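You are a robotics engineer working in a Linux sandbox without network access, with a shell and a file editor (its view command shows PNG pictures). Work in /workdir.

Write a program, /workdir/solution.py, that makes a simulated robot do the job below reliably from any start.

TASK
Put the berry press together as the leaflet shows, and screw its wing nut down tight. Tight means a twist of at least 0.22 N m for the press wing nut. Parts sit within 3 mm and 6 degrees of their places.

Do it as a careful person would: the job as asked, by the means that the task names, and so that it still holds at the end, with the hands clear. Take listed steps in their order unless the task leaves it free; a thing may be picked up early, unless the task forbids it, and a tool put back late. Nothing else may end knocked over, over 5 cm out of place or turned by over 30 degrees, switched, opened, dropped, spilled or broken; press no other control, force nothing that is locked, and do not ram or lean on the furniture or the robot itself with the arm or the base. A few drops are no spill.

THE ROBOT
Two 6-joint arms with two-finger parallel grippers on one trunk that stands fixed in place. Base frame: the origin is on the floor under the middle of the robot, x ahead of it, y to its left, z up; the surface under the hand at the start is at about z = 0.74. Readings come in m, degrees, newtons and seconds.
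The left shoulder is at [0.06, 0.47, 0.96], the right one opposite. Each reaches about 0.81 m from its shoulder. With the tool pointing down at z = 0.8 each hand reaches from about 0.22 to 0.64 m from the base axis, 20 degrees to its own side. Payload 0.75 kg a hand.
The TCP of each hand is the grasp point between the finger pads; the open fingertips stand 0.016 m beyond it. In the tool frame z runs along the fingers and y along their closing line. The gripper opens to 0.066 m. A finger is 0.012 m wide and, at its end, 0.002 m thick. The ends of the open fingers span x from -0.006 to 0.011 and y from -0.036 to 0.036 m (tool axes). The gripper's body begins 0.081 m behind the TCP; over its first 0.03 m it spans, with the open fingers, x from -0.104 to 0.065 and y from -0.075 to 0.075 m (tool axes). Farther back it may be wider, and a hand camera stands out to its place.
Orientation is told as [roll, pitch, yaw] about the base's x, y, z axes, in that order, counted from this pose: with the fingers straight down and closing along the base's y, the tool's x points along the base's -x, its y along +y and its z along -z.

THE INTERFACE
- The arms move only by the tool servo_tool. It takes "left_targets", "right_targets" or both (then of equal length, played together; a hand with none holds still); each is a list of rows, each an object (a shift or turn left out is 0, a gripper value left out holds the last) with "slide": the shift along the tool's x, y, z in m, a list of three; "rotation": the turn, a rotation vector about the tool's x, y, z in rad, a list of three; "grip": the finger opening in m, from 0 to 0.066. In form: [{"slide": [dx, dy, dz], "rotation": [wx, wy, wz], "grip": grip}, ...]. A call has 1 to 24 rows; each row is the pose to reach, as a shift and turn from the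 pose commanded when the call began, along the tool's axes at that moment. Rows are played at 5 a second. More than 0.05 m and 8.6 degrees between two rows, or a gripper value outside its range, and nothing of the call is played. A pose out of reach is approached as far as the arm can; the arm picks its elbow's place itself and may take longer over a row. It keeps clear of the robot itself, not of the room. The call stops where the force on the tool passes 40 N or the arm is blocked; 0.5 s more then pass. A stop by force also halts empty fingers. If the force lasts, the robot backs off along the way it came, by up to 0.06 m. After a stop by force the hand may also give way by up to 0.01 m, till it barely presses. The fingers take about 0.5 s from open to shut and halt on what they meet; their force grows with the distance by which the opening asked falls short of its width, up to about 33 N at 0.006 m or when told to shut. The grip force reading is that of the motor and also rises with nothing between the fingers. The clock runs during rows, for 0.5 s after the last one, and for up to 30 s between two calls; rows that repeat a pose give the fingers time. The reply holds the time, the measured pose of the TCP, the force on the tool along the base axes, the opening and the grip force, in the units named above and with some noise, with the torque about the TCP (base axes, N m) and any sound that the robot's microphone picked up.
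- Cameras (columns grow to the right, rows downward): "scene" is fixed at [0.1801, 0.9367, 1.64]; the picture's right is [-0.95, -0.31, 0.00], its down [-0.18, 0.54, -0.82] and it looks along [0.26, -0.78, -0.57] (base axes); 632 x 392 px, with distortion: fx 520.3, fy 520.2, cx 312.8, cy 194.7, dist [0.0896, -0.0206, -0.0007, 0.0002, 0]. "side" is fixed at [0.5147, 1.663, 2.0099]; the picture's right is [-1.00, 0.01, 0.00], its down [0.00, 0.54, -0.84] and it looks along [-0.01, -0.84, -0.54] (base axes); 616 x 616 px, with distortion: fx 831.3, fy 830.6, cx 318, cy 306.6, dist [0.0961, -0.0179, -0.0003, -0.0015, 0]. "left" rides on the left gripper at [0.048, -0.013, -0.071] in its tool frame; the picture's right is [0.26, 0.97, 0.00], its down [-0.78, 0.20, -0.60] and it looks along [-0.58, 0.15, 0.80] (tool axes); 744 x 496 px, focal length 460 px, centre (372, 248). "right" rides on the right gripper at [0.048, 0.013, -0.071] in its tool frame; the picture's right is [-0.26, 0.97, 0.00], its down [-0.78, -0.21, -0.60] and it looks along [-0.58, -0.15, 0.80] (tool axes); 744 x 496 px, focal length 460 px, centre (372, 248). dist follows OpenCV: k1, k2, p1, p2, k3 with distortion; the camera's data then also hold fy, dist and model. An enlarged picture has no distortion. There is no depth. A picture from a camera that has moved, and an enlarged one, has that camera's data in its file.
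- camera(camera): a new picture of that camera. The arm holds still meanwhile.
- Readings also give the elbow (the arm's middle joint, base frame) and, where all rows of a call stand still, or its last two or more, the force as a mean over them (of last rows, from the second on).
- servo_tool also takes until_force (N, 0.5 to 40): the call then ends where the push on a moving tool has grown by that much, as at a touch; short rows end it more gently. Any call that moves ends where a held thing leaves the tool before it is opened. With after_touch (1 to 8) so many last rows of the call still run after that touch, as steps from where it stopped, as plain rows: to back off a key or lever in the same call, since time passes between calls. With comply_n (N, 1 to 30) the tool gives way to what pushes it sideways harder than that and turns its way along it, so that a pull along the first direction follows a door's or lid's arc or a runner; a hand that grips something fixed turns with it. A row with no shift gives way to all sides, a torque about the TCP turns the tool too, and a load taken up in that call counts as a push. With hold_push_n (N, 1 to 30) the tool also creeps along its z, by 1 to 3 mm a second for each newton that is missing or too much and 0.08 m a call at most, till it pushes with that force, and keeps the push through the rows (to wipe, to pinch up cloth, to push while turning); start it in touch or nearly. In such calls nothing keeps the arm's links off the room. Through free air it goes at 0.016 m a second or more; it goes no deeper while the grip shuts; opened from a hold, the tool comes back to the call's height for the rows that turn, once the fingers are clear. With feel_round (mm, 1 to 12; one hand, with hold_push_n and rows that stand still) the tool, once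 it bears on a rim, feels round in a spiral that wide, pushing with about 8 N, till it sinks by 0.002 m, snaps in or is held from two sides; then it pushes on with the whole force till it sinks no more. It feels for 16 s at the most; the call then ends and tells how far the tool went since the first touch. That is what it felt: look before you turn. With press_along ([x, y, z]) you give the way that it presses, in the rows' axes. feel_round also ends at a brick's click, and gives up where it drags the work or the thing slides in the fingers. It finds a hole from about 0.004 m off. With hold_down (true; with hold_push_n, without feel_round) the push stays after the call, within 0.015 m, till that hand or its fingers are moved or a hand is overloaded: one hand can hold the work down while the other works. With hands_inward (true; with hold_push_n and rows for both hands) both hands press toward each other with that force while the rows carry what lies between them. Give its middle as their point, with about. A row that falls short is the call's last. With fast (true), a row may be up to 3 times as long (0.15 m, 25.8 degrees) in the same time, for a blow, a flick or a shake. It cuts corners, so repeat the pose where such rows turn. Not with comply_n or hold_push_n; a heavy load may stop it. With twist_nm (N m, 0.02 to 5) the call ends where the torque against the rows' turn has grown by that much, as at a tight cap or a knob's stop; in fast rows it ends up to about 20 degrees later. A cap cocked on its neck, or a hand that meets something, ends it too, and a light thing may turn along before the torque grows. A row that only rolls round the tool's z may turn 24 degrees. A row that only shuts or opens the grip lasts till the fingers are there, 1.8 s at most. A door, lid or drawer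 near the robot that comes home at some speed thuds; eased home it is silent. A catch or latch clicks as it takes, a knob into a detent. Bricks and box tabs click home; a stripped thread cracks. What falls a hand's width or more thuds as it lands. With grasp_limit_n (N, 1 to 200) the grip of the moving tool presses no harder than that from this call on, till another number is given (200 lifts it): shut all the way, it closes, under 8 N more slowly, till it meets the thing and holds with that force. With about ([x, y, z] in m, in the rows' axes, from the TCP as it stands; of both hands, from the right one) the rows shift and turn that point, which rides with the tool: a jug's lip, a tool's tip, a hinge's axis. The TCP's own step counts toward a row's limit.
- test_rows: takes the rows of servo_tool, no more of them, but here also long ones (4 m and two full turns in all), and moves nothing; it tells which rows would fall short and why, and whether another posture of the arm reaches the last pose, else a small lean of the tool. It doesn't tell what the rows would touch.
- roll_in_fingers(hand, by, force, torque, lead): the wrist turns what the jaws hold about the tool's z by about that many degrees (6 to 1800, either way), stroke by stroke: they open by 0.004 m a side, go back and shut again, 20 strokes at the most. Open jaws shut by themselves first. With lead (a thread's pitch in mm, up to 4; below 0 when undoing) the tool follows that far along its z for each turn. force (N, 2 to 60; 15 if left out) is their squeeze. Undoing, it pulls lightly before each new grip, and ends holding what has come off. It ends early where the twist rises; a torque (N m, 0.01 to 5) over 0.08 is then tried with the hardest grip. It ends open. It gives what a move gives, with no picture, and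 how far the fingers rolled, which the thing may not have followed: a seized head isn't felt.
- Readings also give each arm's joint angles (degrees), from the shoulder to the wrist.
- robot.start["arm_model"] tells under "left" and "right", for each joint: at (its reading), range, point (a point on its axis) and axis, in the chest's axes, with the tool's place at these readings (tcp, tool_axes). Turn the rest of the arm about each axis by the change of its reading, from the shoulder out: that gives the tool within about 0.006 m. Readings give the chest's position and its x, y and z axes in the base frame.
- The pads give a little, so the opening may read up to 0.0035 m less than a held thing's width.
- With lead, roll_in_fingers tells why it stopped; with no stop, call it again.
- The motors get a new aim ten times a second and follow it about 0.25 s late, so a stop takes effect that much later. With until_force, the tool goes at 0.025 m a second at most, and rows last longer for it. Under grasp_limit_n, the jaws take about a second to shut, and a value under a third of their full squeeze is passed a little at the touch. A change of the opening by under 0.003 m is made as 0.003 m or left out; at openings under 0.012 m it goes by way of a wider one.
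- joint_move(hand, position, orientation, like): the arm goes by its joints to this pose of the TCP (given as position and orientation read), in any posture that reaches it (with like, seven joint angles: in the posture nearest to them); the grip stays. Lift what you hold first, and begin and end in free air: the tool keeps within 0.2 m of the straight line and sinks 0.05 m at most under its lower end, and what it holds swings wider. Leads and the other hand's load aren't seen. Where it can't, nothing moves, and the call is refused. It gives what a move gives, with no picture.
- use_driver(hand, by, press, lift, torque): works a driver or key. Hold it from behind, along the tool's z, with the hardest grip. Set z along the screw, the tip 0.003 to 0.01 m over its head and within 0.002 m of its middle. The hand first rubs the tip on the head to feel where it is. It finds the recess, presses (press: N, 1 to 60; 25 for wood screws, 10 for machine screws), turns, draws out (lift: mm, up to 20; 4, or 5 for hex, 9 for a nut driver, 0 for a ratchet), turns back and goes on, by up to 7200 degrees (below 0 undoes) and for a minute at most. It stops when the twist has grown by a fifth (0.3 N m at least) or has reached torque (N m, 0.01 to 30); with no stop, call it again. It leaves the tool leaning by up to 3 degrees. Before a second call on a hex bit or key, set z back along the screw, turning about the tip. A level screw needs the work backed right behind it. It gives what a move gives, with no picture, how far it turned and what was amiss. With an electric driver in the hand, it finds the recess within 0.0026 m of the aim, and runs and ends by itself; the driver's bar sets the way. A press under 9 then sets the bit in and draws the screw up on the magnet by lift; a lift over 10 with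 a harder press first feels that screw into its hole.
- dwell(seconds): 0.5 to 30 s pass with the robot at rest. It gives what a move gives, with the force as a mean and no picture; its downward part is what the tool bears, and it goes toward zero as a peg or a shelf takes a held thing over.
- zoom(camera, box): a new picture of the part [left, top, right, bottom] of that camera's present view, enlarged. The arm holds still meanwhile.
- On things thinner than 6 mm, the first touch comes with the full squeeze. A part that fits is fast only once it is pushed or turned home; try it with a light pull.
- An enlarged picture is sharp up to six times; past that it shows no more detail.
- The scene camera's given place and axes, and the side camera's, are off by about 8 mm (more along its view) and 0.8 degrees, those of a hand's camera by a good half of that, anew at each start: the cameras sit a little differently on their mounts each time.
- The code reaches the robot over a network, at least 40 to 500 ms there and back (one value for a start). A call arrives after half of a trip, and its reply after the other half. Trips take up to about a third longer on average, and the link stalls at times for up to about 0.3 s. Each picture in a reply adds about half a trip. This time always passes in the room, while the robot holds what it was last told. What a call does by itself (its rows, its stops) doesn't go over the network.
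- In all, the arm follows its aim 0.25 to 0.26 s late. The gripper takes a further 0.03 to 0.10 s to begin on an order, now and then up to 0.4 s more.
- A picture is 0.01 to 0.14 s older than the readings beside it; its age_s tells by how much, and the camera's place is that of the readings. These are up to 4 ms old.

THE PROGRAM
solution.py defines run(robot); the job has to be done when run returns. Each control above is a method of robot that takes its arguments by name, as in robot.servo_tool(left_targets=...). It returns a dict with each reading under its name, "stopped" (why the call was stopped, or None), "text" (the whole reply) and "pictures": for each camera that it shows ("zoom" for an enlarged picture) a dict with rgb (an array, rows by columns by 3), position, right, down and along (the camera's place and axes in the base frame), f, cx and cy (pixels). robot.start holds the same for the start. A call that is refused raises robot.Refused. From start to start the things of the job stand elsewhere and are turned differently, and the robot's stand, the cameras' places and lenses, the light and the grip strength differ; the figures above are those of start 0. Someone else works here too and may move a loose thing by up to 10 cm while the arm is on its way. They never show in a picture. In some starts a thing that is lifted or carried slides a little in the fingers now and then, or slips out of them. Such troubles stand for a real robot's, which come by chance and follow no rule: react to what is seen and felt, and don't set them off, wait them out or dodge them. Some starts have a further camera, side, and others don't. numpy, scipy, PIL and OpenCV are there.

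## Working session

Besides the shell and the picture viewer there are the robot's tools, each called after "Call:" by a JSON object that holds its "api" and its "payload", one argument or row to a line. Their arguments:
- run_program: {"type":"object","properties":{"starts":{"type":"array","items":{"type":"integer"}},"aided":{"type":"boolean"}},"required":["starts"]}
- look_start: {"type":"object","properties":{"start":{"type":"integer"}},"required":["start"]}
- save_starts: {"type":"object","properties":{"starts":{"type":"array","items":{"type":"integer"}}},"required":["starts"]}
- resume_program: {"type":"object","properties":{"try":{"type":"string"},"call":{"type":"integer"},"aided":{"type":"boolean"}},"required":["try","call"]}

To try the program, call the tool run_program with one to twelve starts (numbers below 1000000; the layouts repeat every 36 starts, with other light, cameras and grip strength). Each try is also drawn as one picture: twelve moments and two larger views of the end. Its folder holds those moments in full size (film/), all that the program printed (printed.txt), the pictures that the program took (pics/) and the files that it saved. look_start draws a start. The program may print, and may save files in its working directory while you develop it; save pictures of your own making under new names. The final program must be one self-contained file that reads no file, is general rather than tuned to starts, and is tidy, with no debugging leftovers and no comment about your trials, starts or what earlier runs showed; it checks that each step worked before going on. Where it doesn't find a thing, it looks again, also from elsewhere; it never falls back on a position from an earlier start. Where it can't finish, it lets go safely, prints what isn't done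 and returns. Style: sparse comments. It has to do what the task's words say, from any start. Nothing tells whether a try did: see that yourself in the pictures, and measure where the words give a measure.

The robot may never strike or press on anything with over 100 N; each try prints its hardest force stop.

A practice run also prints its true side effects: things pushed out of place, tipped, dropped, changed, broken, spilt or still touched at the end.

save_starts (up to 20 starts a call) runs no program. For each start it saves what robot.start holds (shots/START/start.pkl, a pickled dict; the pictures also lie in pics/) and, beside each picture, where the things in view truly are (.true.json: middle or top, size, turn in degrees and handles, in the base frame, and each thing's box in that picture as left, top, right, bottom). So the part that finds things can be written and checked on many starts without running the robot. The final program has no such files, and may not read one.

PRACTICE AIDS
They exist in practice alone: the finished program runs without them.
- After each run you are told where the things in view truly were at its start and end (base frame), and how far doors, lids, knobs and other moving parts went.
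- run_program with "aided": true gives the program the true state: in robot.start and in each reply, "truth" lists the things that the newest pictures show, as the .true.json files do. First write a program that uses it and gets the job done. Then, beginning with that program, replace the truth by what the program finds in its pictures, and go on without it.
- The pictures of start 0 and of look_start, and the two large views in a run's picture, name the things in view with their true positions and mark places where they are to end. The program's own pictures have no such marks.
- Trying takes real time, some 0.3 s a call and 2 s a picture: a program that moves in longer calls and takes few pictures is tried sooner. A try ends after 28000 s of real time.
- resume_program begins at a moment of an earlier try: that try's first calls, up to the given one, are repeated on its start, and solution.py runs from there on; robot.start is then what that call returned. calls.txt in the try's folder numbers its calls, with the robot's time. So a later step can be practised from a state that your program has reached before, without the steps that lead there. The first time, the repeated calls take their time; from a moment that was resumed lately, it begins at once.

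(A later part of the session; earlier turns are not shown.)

```bash
cd /workdir; ls; cat build.py; wc -l src/*.py
```

```text
build.py
dev.py
ev.sh
exp
last.sh
mont.py
off.py
pics
runs
shots
solution.py
src
start0
t.sh
tab.py
tmp
import sys,glob
# python3 build.py [extra files...]  -> solution.py
parts=sorted(glob.glob('/workdir/src/[a-y]_*.py'))+(sys.argv[1:] or ['/workdir/src/z_run.py'])
open('/workdir/solution.py','w').write(''.join(open(p).read() for p in parts))
   323 src/a_core.py
   226 src/b_fit.py
   151 src/c_shapes.py
   218 src/d_arm.py
   208 src/e_hand.py
   105 src/f_space.py
   397 src/g_cell.py
   285 src/h_handling.py
   261 src/i_job.py
   180 src/j_nut.py
    43 src/z_run.py
  2397 total
```

```bash
cd /workdir; cat src/a_core.py src/b_fit.py
```

```text
import copy
import itertools

import cv2
import numpy as np
from scipy.ndimage import uniform_filter1d
from scipy.sparse.csgraph import dijkstra
from scipy.spatial.transform import Rotation

MM = 0.001
DEG = np.pi / 180
EX, EY, EZ = np.eye(3)


# ---------------------------------------------------------------- rigid poses

def unit(v):
    v = np.asarray(v, float)
    return v / (np.linalg.norm(v, axis=-1, keepdims=True) + 1e-12)


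def rot(v):
    return Rotation.from_rotvec(v).as_matrix()


def rotvec(R):
    return Rotation.from_matrix(R).as_rotvec()


def pose(p=(0, 0, 0), R=None):
    T = np.eye(4)
    T[:3, 3] = p
    if R is not None:
        T[:3, :3] = R
    return T


def upright(p, yaw=0.0):
    return pose(p, rot(EZ * yaw))


def inv(T):
    return pose(-T[:3, :3].T @ T[:3, 3], T[:3, :3].T)


def apply(T, P):
    return np.asarray(P, float) @ T[:3, :3].T + T[:3, 3]


def step(d):
    return pose(d[:3], rot(d[3:]))


def gap(A, B):
    """The shift and turn from pose A to pose B, in A's axes."""
    D = inv(A) @ B
    return np.r_[D[:3, 3], rotvec(D[:3, :3])]


def shifted(T, d):
    return pose(T[:3, 3] + d, T[:3, :3])


def yaw_of(T):
    return np.arctan2(T[1, 0] - T[0, 1], T[0, 0] + T[1, 1])


def tilt_of(T):
    return np.arccos(np.clip(T[2, 2], -1, 1))


def wrap(a, period=2 * np.pi):
    return (a + period / 2) % period - period / 2


def first(option):
    return option[0]


def heading(a):
    return np.array([np.cos(a), np.sin(a), 0.0])


def spread(mm, deg):
    """A pose covariance from standard deviations in mm and degrees."""
    return np.diag(np.r_[np.ones(3) * mm * MM, np.ones(3) * deg * DEG] ** 2 + 1e-14)


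class Frame:
    """A pose relative to a parent frame."""

    def __init__(self, T, parent=None):
        self.T, self.parent = np.array(T, float), parent

    @property
    def world(self):
        return self.T if self.parent is None else self.parent.world @ self.T

    def within(self, other):
        return self is other or (self.parent is not None and self.parent.within(other))


# ---------------------------------------------------------------- shapes

class Shape:
    """Edge samples to look for, and the solids that hide what lies behind them."""

    def __init__(self, pitch=2 * MM, halo=0.8 * MM):
        self.pitch, self.halo = pitch, halo
        self.edges = np.zeros((0, 14))  # point, tangent, two face normals, rounding, weight
        self.hulls = np.zeros((0, 6, 4))
        self.tubes = []
        self.cells = []
        self.low, self.high = np.full(3, np.inf), np.full(3, -np.inf)

    def bound(self, points):
        self.low = np.minimum(self.low, np.min(points, 0))
        self.high = np.maximum(self.high, np.max(points, 0))

    def add(self, P, D, A=(0, 0, 0), B=(0, 0, 0), rounding=0.0, weight=1.0):
        n = len(P)
        cols = [np.broadcast_to(c, (n, 3)) for c in (P, D, A, B)]
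        self.edges = np.r_[self.edges, np.c_[(*cols, np.full(n, rounding), np.full(n, weight))]]

    def line(self, a, b, A=(0, 0, 0), B=(0, 0, 0), rounding=0.0, weight=1.0, n=None):
        a, b = np.asarray(a, float), np.asarray(b, float)
        n = n or max(2, int(np.linalg.norm(b - a) / self.pitch + 0.37))
        t = (np.arange(n) + 0.8) / (n + 0.6)
        self.add(a + t[:, None] * (b - a), unit(b - a), A, B, rounding, weight)

    def circle(self, r, z, at=(0, 0), weight=1.0, n=None):
        n = n or max(16, int(2 * np.pi * r / self.pitch + 0.37))
        a = np.arange(n) * 2 * np.pi / n
        c, s, o = np.cos(a), np.sin(a), np.zeros(n)
        self.add(np.c_[at[0] + r * c, at[1] + r * s, o + z], np.c_[-s, c, o], weight=weight)

    def barrel(self, r, a, b, weight=1.0):
        for side in (r, -r):
            self.line(a, b, rounding=side, weight=weight)

    def tube(self, inner, outer, low, high):
        self.tubes.append((inner, outer, low, high))
        self.bound([(-outer, -outer, low), (outer, outer, high)])

    def wedge(self, corners):
        """A convex solid with eight corners, ordered like those of a 2 x 2 x 2 array."""
        q = np.array(corners, float)
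        i, j, k = np.array([(0, 1, 2), (4, 5, 6), (0, 2, 6), (1, 3, 7), (0, 1, 4), (2, 3, 6)]).T
        normals = unit(np.cross(q[j] - q[i], q[k] - q[i]))
        normals *= np.sign((normals * (q[i] - q.mean(0))).sum(1, keepdims=True))
        self.hulls = np.r_[self.hulls, np.c_[normals, (normals @ q.T).max(1)][None]]
        self.cells.append(q.reshape(2, 2, 2, 3))
        self.bound(q)

    def block(self, T, size, rounding=0.0):
        half = np.asarray(size) / 2 - rounding * 0.5
        self.wedge(apply(T, [half * (x, y, z) for x in (-1, 1) for y in (-1, 1) for z in (-1, 1)]))

    def box(self, T, size, rounding=0.0, bottom=1.0, weight=1.0):
        self.block(T, size, rounding)
        half, R = np.asarray(size) / 2 - rounding, T[:3, :3]
        for k in range(3):
            i, j = (k + 1) % 3, (k + 2) % 3
            for si in (-1, 1):
                for sj in (-1, 1):
                    mid = T[:3, 3] + si * half[i] * R[:, i] + sj * half[j] * R[:, j]
                    low = (i == 2 and si < 0) or (j == 2 and sj < 0)
                    w = weight * (bottom if low else 1.0)
                    if w:
                        self.line(mid - half[k] * R[:, k], mid + half[k] * R[:, k],
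                                  si * R[:, i], sj * R[:, j], rounding, w)

    def outline(self, eye):
        """The edge points, tangents and weights as seen from eye (in the shape's frame)."""
        P, D, A, B = (self.edges[:, i:i + 3] for i in (0, 3, 6, 9))
        r, view = self.edges[:, 12:13], eye - P
        view = view - D * (view * D).sum(1, keepdims=True)
        sine = np.minimum(np.abs(r) / (np.linalg.norm(view, axis=1, keepdims=True) + 1e-9), 0.9)
        side = unit(np.cross(D, view))
        corner = unit(A + B)
        flip = np.where((side * corner).sum(1, keepdims=True) < 0, -1, 1) * np.sign(r)
        graze = side * flip * np.sqrt(1 - sine ** 2) + unit(view) * sine
        crease = ((A * view).sum(1) * (B * view).sum(1) > 0)[:, None]
        return P + np.abs(r) * np.where(crease, corner, graze), D, self.edges[:, 13] * np.where(crease[:, 0], 0.5, 1)

    def hides(self, eye, P, grow=-0.12 * MM):
        """Which sight lines from eye to P (in the shape's frame) pass through the shape."""
        ray = P - eye
        end = 1 - 0.25 * MM / np.linalg.norm(ray, axis=1)
        hit = np.zeros(len(P), bool)
        if len(self.hulls):
            n, d = self.hulls[..., :3].reshape(-1, 3), self.hulls[..., 3].ravel() + grow
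            den = (ray @ n.T).astype(np.float32) + np.float32(1e-12)
            t = ((d - n @ eye).astype(np.float32) / den).reshape(len(P), -1, 6)
            front = (den < 0).reshape(t.shape)
            enter = np.maximum(np.where(front, t, -9).max(2), 0.02)
            hit |= (enter < np.minimum(np.where(front, 9, t).min(2), end[:, None])).any(1)
        a, b = (ray[:, :2] ** 2).sum(1) + 1e-14, ray[:, :2] @ eye[:2]

        def chord(r):
            disc = b * b - a * (eye[:2] @ eye[:2] - r * r)
            root = np.sqrt(np.maximum(disc, 0))
            return (-b - root) / a, (-b + root) / a

        for inner, outer, low, high in self.tubes:
            ta, tb = ((z - eye[2]) / (ray[:, 2] + 1e-12) for z in (low - grow, high + grow))
            t0, t1 = chord(outer + grow)
            t0 = np.maximum(np.maximum(t0, np.minimum(ta, tb)), 0.02)
            t1 = np.minimum(np.minimum(t1, np.maximum(ta, tb)), end)
            u0, u1 = chord(max(inner - grow, 0) if inner else 0)
            hit |= (t0 < t1) & ((t0 < u0) | (t1 > u1))
        return hit

    def distance(self, P):
        """A lower bound on the signed distance of each point from the shape."""
        d = np.full(len(P), np.inf)
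        if len(self.hulls):
            planes = self.hulls.reshape(-1, 4).astype(np.float32)
            beyond = planes[:, :3] @ P.T.astype(np.float32) - planes[:, 3:]
            d = beyond.reshape(-1, 6, len(P)).max(1).min(0)
        for inner, outer, low, high in self.tubes:
            dr = np.maximum(inner - r, r - outer) if inner else r - outer
            dz = np.maximum(low - P[:, 2], P[:, 2] - high)
            outside = np.hypot(np.maximum(dr, 0), np.maximum(dz, 0))
            d = np.minimum(d, outside + np.minimum(np.maximum(dr, dz), 0))
        return d

    def skin(self, spacing):
        """Points spread over the shape's surface."""
        out = []
        for cell in self.cells:
            shares = []
            for axis in range(3):
                length = np.linalg.norm(np.diff(cell, axis=axis), axis=-1).max()
                t = np.linspace(0, 1, int(length / spacing) + 2)
                shares.append(np.c_[1 - t, t])
            grid = np.einsum('ai,bj,ck,ijkx->abcx', *shares, cell)
            face = np.ones(grid.shape[:3], bool)
            face[1:-1, 1:-1, 1:-1] = False
            out.append(grid[face])
        for _, r, low, high in self.tubes:
            a = np.linspace(0, 2 * np.pi, int(2 * np.pi * r / spacing) + 3)[1:]
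            for z in np.linspace(low, high, int((high - low) / spacing) + 2):
                out.append(np.c_[r * np.cos(a), r * np.sin(a), np.full(len(a), z)])
        return np.concatenate(out)


class Body:
    def __init__(self, shape, frame):
        self.shape, self.frame = shape, frame


# ---------------------------------------------------------------- pictures

class View:
    """A picture, its camera's frame, the bodies to fit in it, and others that only hide."""

    def __init__(self, picture, frame=None, bodies=(), screens=()):
        rgb = picture['rgb']
        self.f, self.centre = picture['f'], np.array([picture['cx'], picture['cy']]) - 0.5
        if 'dist' in picture:
            K = np.array([[self.f, 0, self.centre[0]], [0, self.f, self.centre[1]], [0, 0, 1]])
            given = K.copy()
            given[1, 1] = picture.get('fy', self.f)
            rgb = cv2.undistort(rgb, given, np.asarray(picture['dist'], float), None, K)
        self.rgb = rgb
        self.size = np.array(rgb.shape[1::-1])
        self.image = cv2.GaussianBlur(rgb.astype(np.float32), (0, 0), 0.6)
        axes = np.c_[picture['right'], picture['down'], picture['along']]
        self.given = pose(picture['position'], Rotation.from_matrix(axes).as_matrix())
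        self.frame = frame or Frame(self.given)
        self.bodies, self.screens = list(bodies), list(screens)

    def project(self, X):
        C = apply(inv(self.frame.world), X)
        depth = np.maximum(C[..., 2], 1e-3)
        return self.centre + self.f * C[..., :2] / depth[..., None], depth

    def inside(self, uv, margin=4):
        return ((uv > margin) & (uv < self.size - 1 - margin)).all(-1)

    def hidden(self, X, own=None):
        eye, out = self.frame.world[:3, 3], np.zeros(len(X), bool)
        for body in self.bodies + self.screens:
            back, shape = inv(body.frame.world), body.shape
            o, P = apply(back, eye), apply(back, X)
            ends = [(corner - o) / (P - o + 1e-12) for corner in (shape.low - shape.halo, shape.high + shape.halo)]
            near = np.maximum(np.minimum(*ends).max(1), 0) < np.minimum(np.maximum(*ends).min(1), 1)
            todo = np.flatnonzero(near & ~out)
            if len(todo):
                grow = -0.12 * MM if body is own else shape.halo if body in self.screens else 0.0
                out[todo] = shape.hides(o, P[todo], grow)
        return out

    def edges(self, body, whole=False):
        """Visible edge samples: their indices, places, pixels, normals, weights and gains."""
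        W, cam = body.frame.world, self.frame.world
        P, D, w = body.shape.outline(apply(inv(W), cam[:3, 3]))
        X, D = apply(W, P), D @ W[:3, :3].T
        uv, depth = self.project(X)
        along = (self.project(X + D * 1e-4)[0] - uv) * (body.shape.pitch / 1e-4)
        length = np.linalg.norm(along, axis=1)
        keep = np.flatnonzero((whole | self.inside(uv)) & (depth > 0.02) & (length > 0.5 * (not whole)))
        keep = keep[~self.hidden(X[keep], body)]
        X, uv, depth, along = X[keep], uv[keep], depth[keep], unit(along[keep])
        normal = np.c_[-along[:, 1], along[:, 0]]
        gain = np.c_[normal * self.f, -(normal * (uv - self.centre)).sum(1)] / depth[:, None]
        return keep, X, uv, normal, w[keep] * np.minimum(length[keep] / 4, 1), gain @ cam[:3, :3].T

    def profiles(self, uv, normal, reach):
        """Edge strength across each sample, at whole pixel offsets from -reach to reach."""
        s = np.arange(-reach - 1, reach + 2, dtype=np.float32)
        total = 0
        for t in (-2, -1, 0, 1, 2):
            x = uv[:, :1] + normal[:, :1] * s + normal[:, 1:] * t
            y = uv[:, 1:] + normal[:, 1:] * s - normal[:, :1] * t
            total = total + cv2.remap(self.image, x.astype(np.float32), y.astype(np.float32),
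                                      cv2.INTER_LINEAR, borderMode=cv2.BORDER_REPLICATE)
        level = uniform_filter1d(total, 11, axis=1, mode='nearest')[:, 1:-1] + 5 * 40
        slope = (total[:, 2:] - total[:, :-2]) / (2 * level)
        grey = slope.mean(2)
        return np.sqrt(grey ** 2 + 1.5 * ((slope - grey[..., None]) ** 2).sum(2))


# ---------------------------------------------------------------- fitting shapes to pictures

class Fit:
    """Moves free frames, each with a prior covariance, till the bodies' edges meet the pictures'."""

    def __init__(self, views, free):
        self.views, self.frames = views, list(free)
        self.prior = [f.T.copy() for f in self.frames]
        self.info = np.zeros((6 * len(free),) * 2)
        for i, f in enumerate(self.frames):
            self.info[6 * i:6 * i + 6, 6 * i:6 * i + 6] = np.linalg.inv(free[f])
        self.cov = np.linalg.inv(self.info)
        self.support, self.result = {}, {}

    def offset(self):
        return np.concatenate([gap(T, f.T) for T, f in zip(self.prior, self.frames)])

    def move(self, d):
        for i, f in enumerate(self.frames):
            f.T = f.T @ step(d[6 * i:6 * i + 6])

    def sample(self, reach):
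        rows, self.groups, n = [], [], 0
        for view in self.views:
            for body in view.bodies:
                _, X, uv, normal, w, gain = view.edges(body)
                if len(X) < 4:
                    continue
                J = np.zeros((len(X), len(self.info)))
                for i, f in enumerate(self.frames):
                    sign = int(body.frame.within(f)) - int(view.frame.within(f))
                    if sign:
                        R, o = f.world[:3, :3], f.world[:3, 3]
                        J[:, 6 * i:6 * i + 6] = sign * np.c_[gain @ R, np.cross(X - o, gain) @ R]
                rows.append((J, w, view.profiles(uv, normal, reach)))
                self.groups.append((view, body, slice(n, n + len(X))))
                n += len(X)
        return [np.concatenate(c) for c in zip(*rows)] if rows else None

    @staticmethod
    def peaks(E):
        """Where each profile has a crest, to a fraction of a pixel, and how clear it is."""
        left, mid, right = E[:, :-2], E[:, 1:-1], E[:, 2:]
        crest = (mid >= left) & (mid > right)
        where = np.arange(1, E.shape[1] - 1) - E.shape[1] // 2
        where = where + np.clip(0.5 * (left - right) / (left - 2 * mid + right - 1e-9), -0.5, 0.5)
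        floor = max(0.012, 1.6 * np.percentile(E, 30))
        return where, np.where(crest, np.clip((mid - floor) / (mid + 1.5 * floor), 0, 1), 0)

    def search(self, reach, tries=400, rounds=7, seed=0):
        """A randomised search within reach pixels for the pose that explains the most edges."""
        got = self.sample(reach + 1)
        if got is None:
            return
        J, w, E = got
        rng, off = np.random.default_rng(seed), self.offset()
        doubts = self.doubts(J)
        telling = np.minimum(4 * doubts / min(reach, doubts.max()), 1) ** 2
        pick = rng.permutation(np.flatnonzero(rng.random(len(J)) < telling))[:900]
        J, w = J[pick], w[pick] * min(1, 500 / w[pick].sum())
        clear = self.peaks(E[pick])[1].astype(np.float32)
        rows = np.arange(len(J)) * (2 * reach + 3) + reach + 1

        def smoothed(width):
            k = np.arange(-int(3 * width) - 1, int(3 * width) + 2)
            out = np.zeros_like(clear)
            wide = np.pad(clear, ((0, 0), (-k[0], k[-1])))
            for i, g in enumerate(np.exp(-0.5 * (k / width) ** 2)):
                np.maximum(out, wide[:, i:i + clear.shape[1]] * np.float32(g), out=out)
            mean = out.mean(1, keepdims=True)
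            return np.pad((out - mean) * w[:, None], ((0, 0), (1, 1))).ravel()

        def score(D, table):
            at = np.clip(np.rint(D @ J.T), -reach - 1, reach + 1).astype(np.int32) + rows
            return table[at].sum(1) - 1.0 * (((D + off) @ self.info) * (D + off)).sum(1)

        M = J.T @ J / len(J)

        def draw(n, pixels):
            L = np.linalg.cholesky(np.linalg.inv(self.info + M / pixels ** 2))
            return rng.standard_normal((n, len(off))) @ L.T

        width = max(reach / 7, 1.2)
        D = np.r_[np.zeros((1, len(off))), draw(3 * tries, reach / 3), draw(tries, reach / 6)]
        for _ in range(rounds):
            best = D[np.argsort(-score(D, smoothed(width)))[:tries // 12]]
            D = np.r_[best, np.repeat(best, 12, 0) + draw(12 * len(best), 0.55 * width)]
            width = max(0.75 * width, 1.0)
        self.move(D[np.argmax(score(D, smoothed(1.0)))])

    def polish(self, widths=(2.5, 1.6, 1.1, 0.8)):
        got = self.sample(int(2 * widths[0]) + 2)
        if got is None:
            return
        J, w, E = got
        where, clear = self.peaks(E)
        d, off = np.zeros(len(self.info)), self.offset()
        for width in np.repeat(widths, 3):
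            miss = where - (J @ d)[:, None]
            like = clear * np.exp(-0.5 * (miss / width) ** 2)
            total = like.sum(1)
            k = w * total / (total + 0.12)
            for _, _, part in self.groups:
                k[part] /= np.sqrt(1 + k[part].sum() / 150)
            H = (J.T * k) @ J + self.info
            pull = (like * miss).sum(1) / (total + 1e-9)
            d += np.linalg.solve(H, J.T @ (k * pull) - self.info @ (d + off))
        self.move(d)
        self.cov = np.linalg.inv(H)
        met = (clear * (np.abs(where - (J @ d)[:, None]) < 1.0)).max(1) > 0.1
        self.support = {(view, body): (float(w[part] @ met[part] / w[part].sum()), w[part].sum())
                        for view, body, part in self.groups}

    def doubts(self, J):
        """How many pixels the edges may lie from where they are expected."""
        return 3 * np.sqrt((J @ self.cov * J).sum(1))

    def run(self, reach=None, seed=0):
        if reach is None:
            got = self.sample(1)
            reach = min(max([np.percentile(self.doubts(got[0][part]), 80) for *_, part in self.groups], default=0), 90)
        while reach > 5:
            self.search(int(reach), seed=seed)
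            reach /= 3.5
        self.polish()
        self.polish((1.2, 0.8))
        return self

    def share(self, body=None):
        """The share of the expected edges that was found, and their amount."""
        got = [found for (_, seen), found in self.support.items() if body in (None, seen)]
        amount = sum(n for _, n in got)
        return (sum(s * n for s, n in got) / amount if amount else 0.0), amount

    def evidence(self, body):
        share, amount = self.share(body)
        return amount * (share - 0.4)

    def covariance(self, frame):
        i = 6 * self.frames.index(frame)
        return self.cov[i:i + 6, i:i + 6]


def distinct(options, count, apart):
    """The best of some rated poses, without those that are much like a better one."""
    chosen = []
    for score, T in sorted(options, key=first, reverse=True):
        if all((np.abs(gap(T, other)) > [apart] * 3 + [0.2] * 3).any() for _, other in chosen):
            chosen.append((score, T))
        if len(chosen) == count:
            break
    return chosen


class Finder:
    """Looks for a shape anywhere on a plane in one view, by the direction of edges that no known body explains."""

    WAYS = 8

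    def __init__(self, view, middle, spacing, known=()):
        self.view, self.middle, self.spacing = view, middle, spacing
        slack = np.clip(0.65 * spacing * view.f / view.project(middle)[1], 1, 12)
        self.unexplained = np.ones((self.WAYS, *view.image.shape[:2]), np.uint8)
        for body in known:
            for way, v, u in zip(*self.cells(body)):
                for near in range(way - 1, way + 2):
                    cv2.circle(self.unexplained[near % self.WAYS], (int(u), int(v)), 3, 0, -1)
        level = 8 * (cv2.blur(view.image, (11, 11)) + 40)
        gx, gy = (cv2.Sobel(view.image, -1, i, 1 - i) / level for i in (1, 0))
        strength = []
        for a in np.arange(self.WAYS) * np.pi / self.WAYS:
            slope = gx * np.float32(np.cos(a)) + gy * np.float32(np.sin(a))
            grey = slope.mean(2)
            strength.append(np.sqrt(grey ** 2 + 1.5 * ((slope - grey[..., None]) ** 2).sum(2)))
        floor = max(0.012, 1.6 * np.percentile(strength[0], 30))
        size = 2 * int(slack + 0.5) + 1
        disc = cv2.getStructuringElement(cv2.MORPH_ELLIPSE, (size, size))
        maps = []
        for s, across, unexplained in zip(strength, np.roll(strength, self.WAYS // 2, 0), self.unexplained):
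            clear = np.clip((s - floor) / (s + 1.5 * floor), 0, 1) * (s * s / (s * s + across ** 2 + 1e-9)) ** 3
            near = cv2.GaussianBlur(cv2.dilate(clear.astype(np.float32) * unexplained, disc), (0, 0), 0.5 * slack)
            maps.append(np.pad(near - 0.7 * cv2.blur(near, (7 * size, 7 * size)), 1))
        self.maps = np.array(maps)

    def way(self, normal):
        return np.rint(np.arctan2(normal[:, 1], normal[:, 0]) * self.WAYS / np.pi).astype(int) % self.WAYS

    def cells(self, body):
        """The direction, the row and the column of each edge point of a body."""
        uv, normal = self.view.edges(body)[2:4]
        return self.way(normal), *np.rint(uv).astype(int).T[::-1]

    def scores(self, shape, T, shifts, samples=120):
        view = self.view
        bare = copy.copy(view)
        bare.bodies, bare.screens = [Body(shape, Frame(T))], []
        _, X, _, normal, w, _ = bare.edges(bare.bodies[0], whole=True)
        if len(X) < 10:
            return np.zeros(len(shifts))
        pick = np.random.default_rng(0).permutation(len(X))[:samples]
        back = inv(view.frame.world)
        C = apply(back, X[pick]).astype(np.float32) + (shifts @ back[:3, :3].T).astype(np.float32)[:, None]
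        scale = view.f / np.maximum(C[..., 2], 1e-3)
        u, v = (np.clip(C[..., i] * scale + view.centre[i] + 1.5, 0, view.size[i] + 1).astype(int) for i in (0, 1))
        return self.maps[self.way(normal[pick]), v, u] @ w[pick] / w[pick].sum()

    def best(self, shape, rests, radius, count=4):
        """The likeliest poses in sight: each of rests, shifted on the plane to within radius of the middle."""
        view, spacing = self.view, self.spacing
        tile = np.arange(-10, 10) * spacing
        shifts = np.stack(np.meshgrid(tile, tile, [0.0]), -1).reshape(-1, 3)
        n, found = int(radius / (20 * spacing) + 0.5), []
        for i, j in np.ndindex(2 * n + 1, 2 * n + 1):
            d = np.array([i - n, j - n, 0]) * 20 * spacing
            centres = self.middle + d + shifts + apply(rests[0], (shape.low + shape.high) / 2)
            uv, depth = view.project(centres)
            inside = (np.linalg.norm(d + shifts, axis=1) < radius) & (depth > 0.05) & view.inside(uv)
            inside[inside] = ~view.hidden((centres + 0.1 * unit(view.frame.world[:3, 3] - centres))[inside])
            if inside.any():
                for rest in rests:
                    T = shifted(rest, self.middle + d)
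                    scores = self.scores(shape, T, shifts[inside])
                    found.append((scores.max(), shifted(T, shifts[inside][scores.argmax()])))
        return distinct(found, count, 4 * spacing)
```

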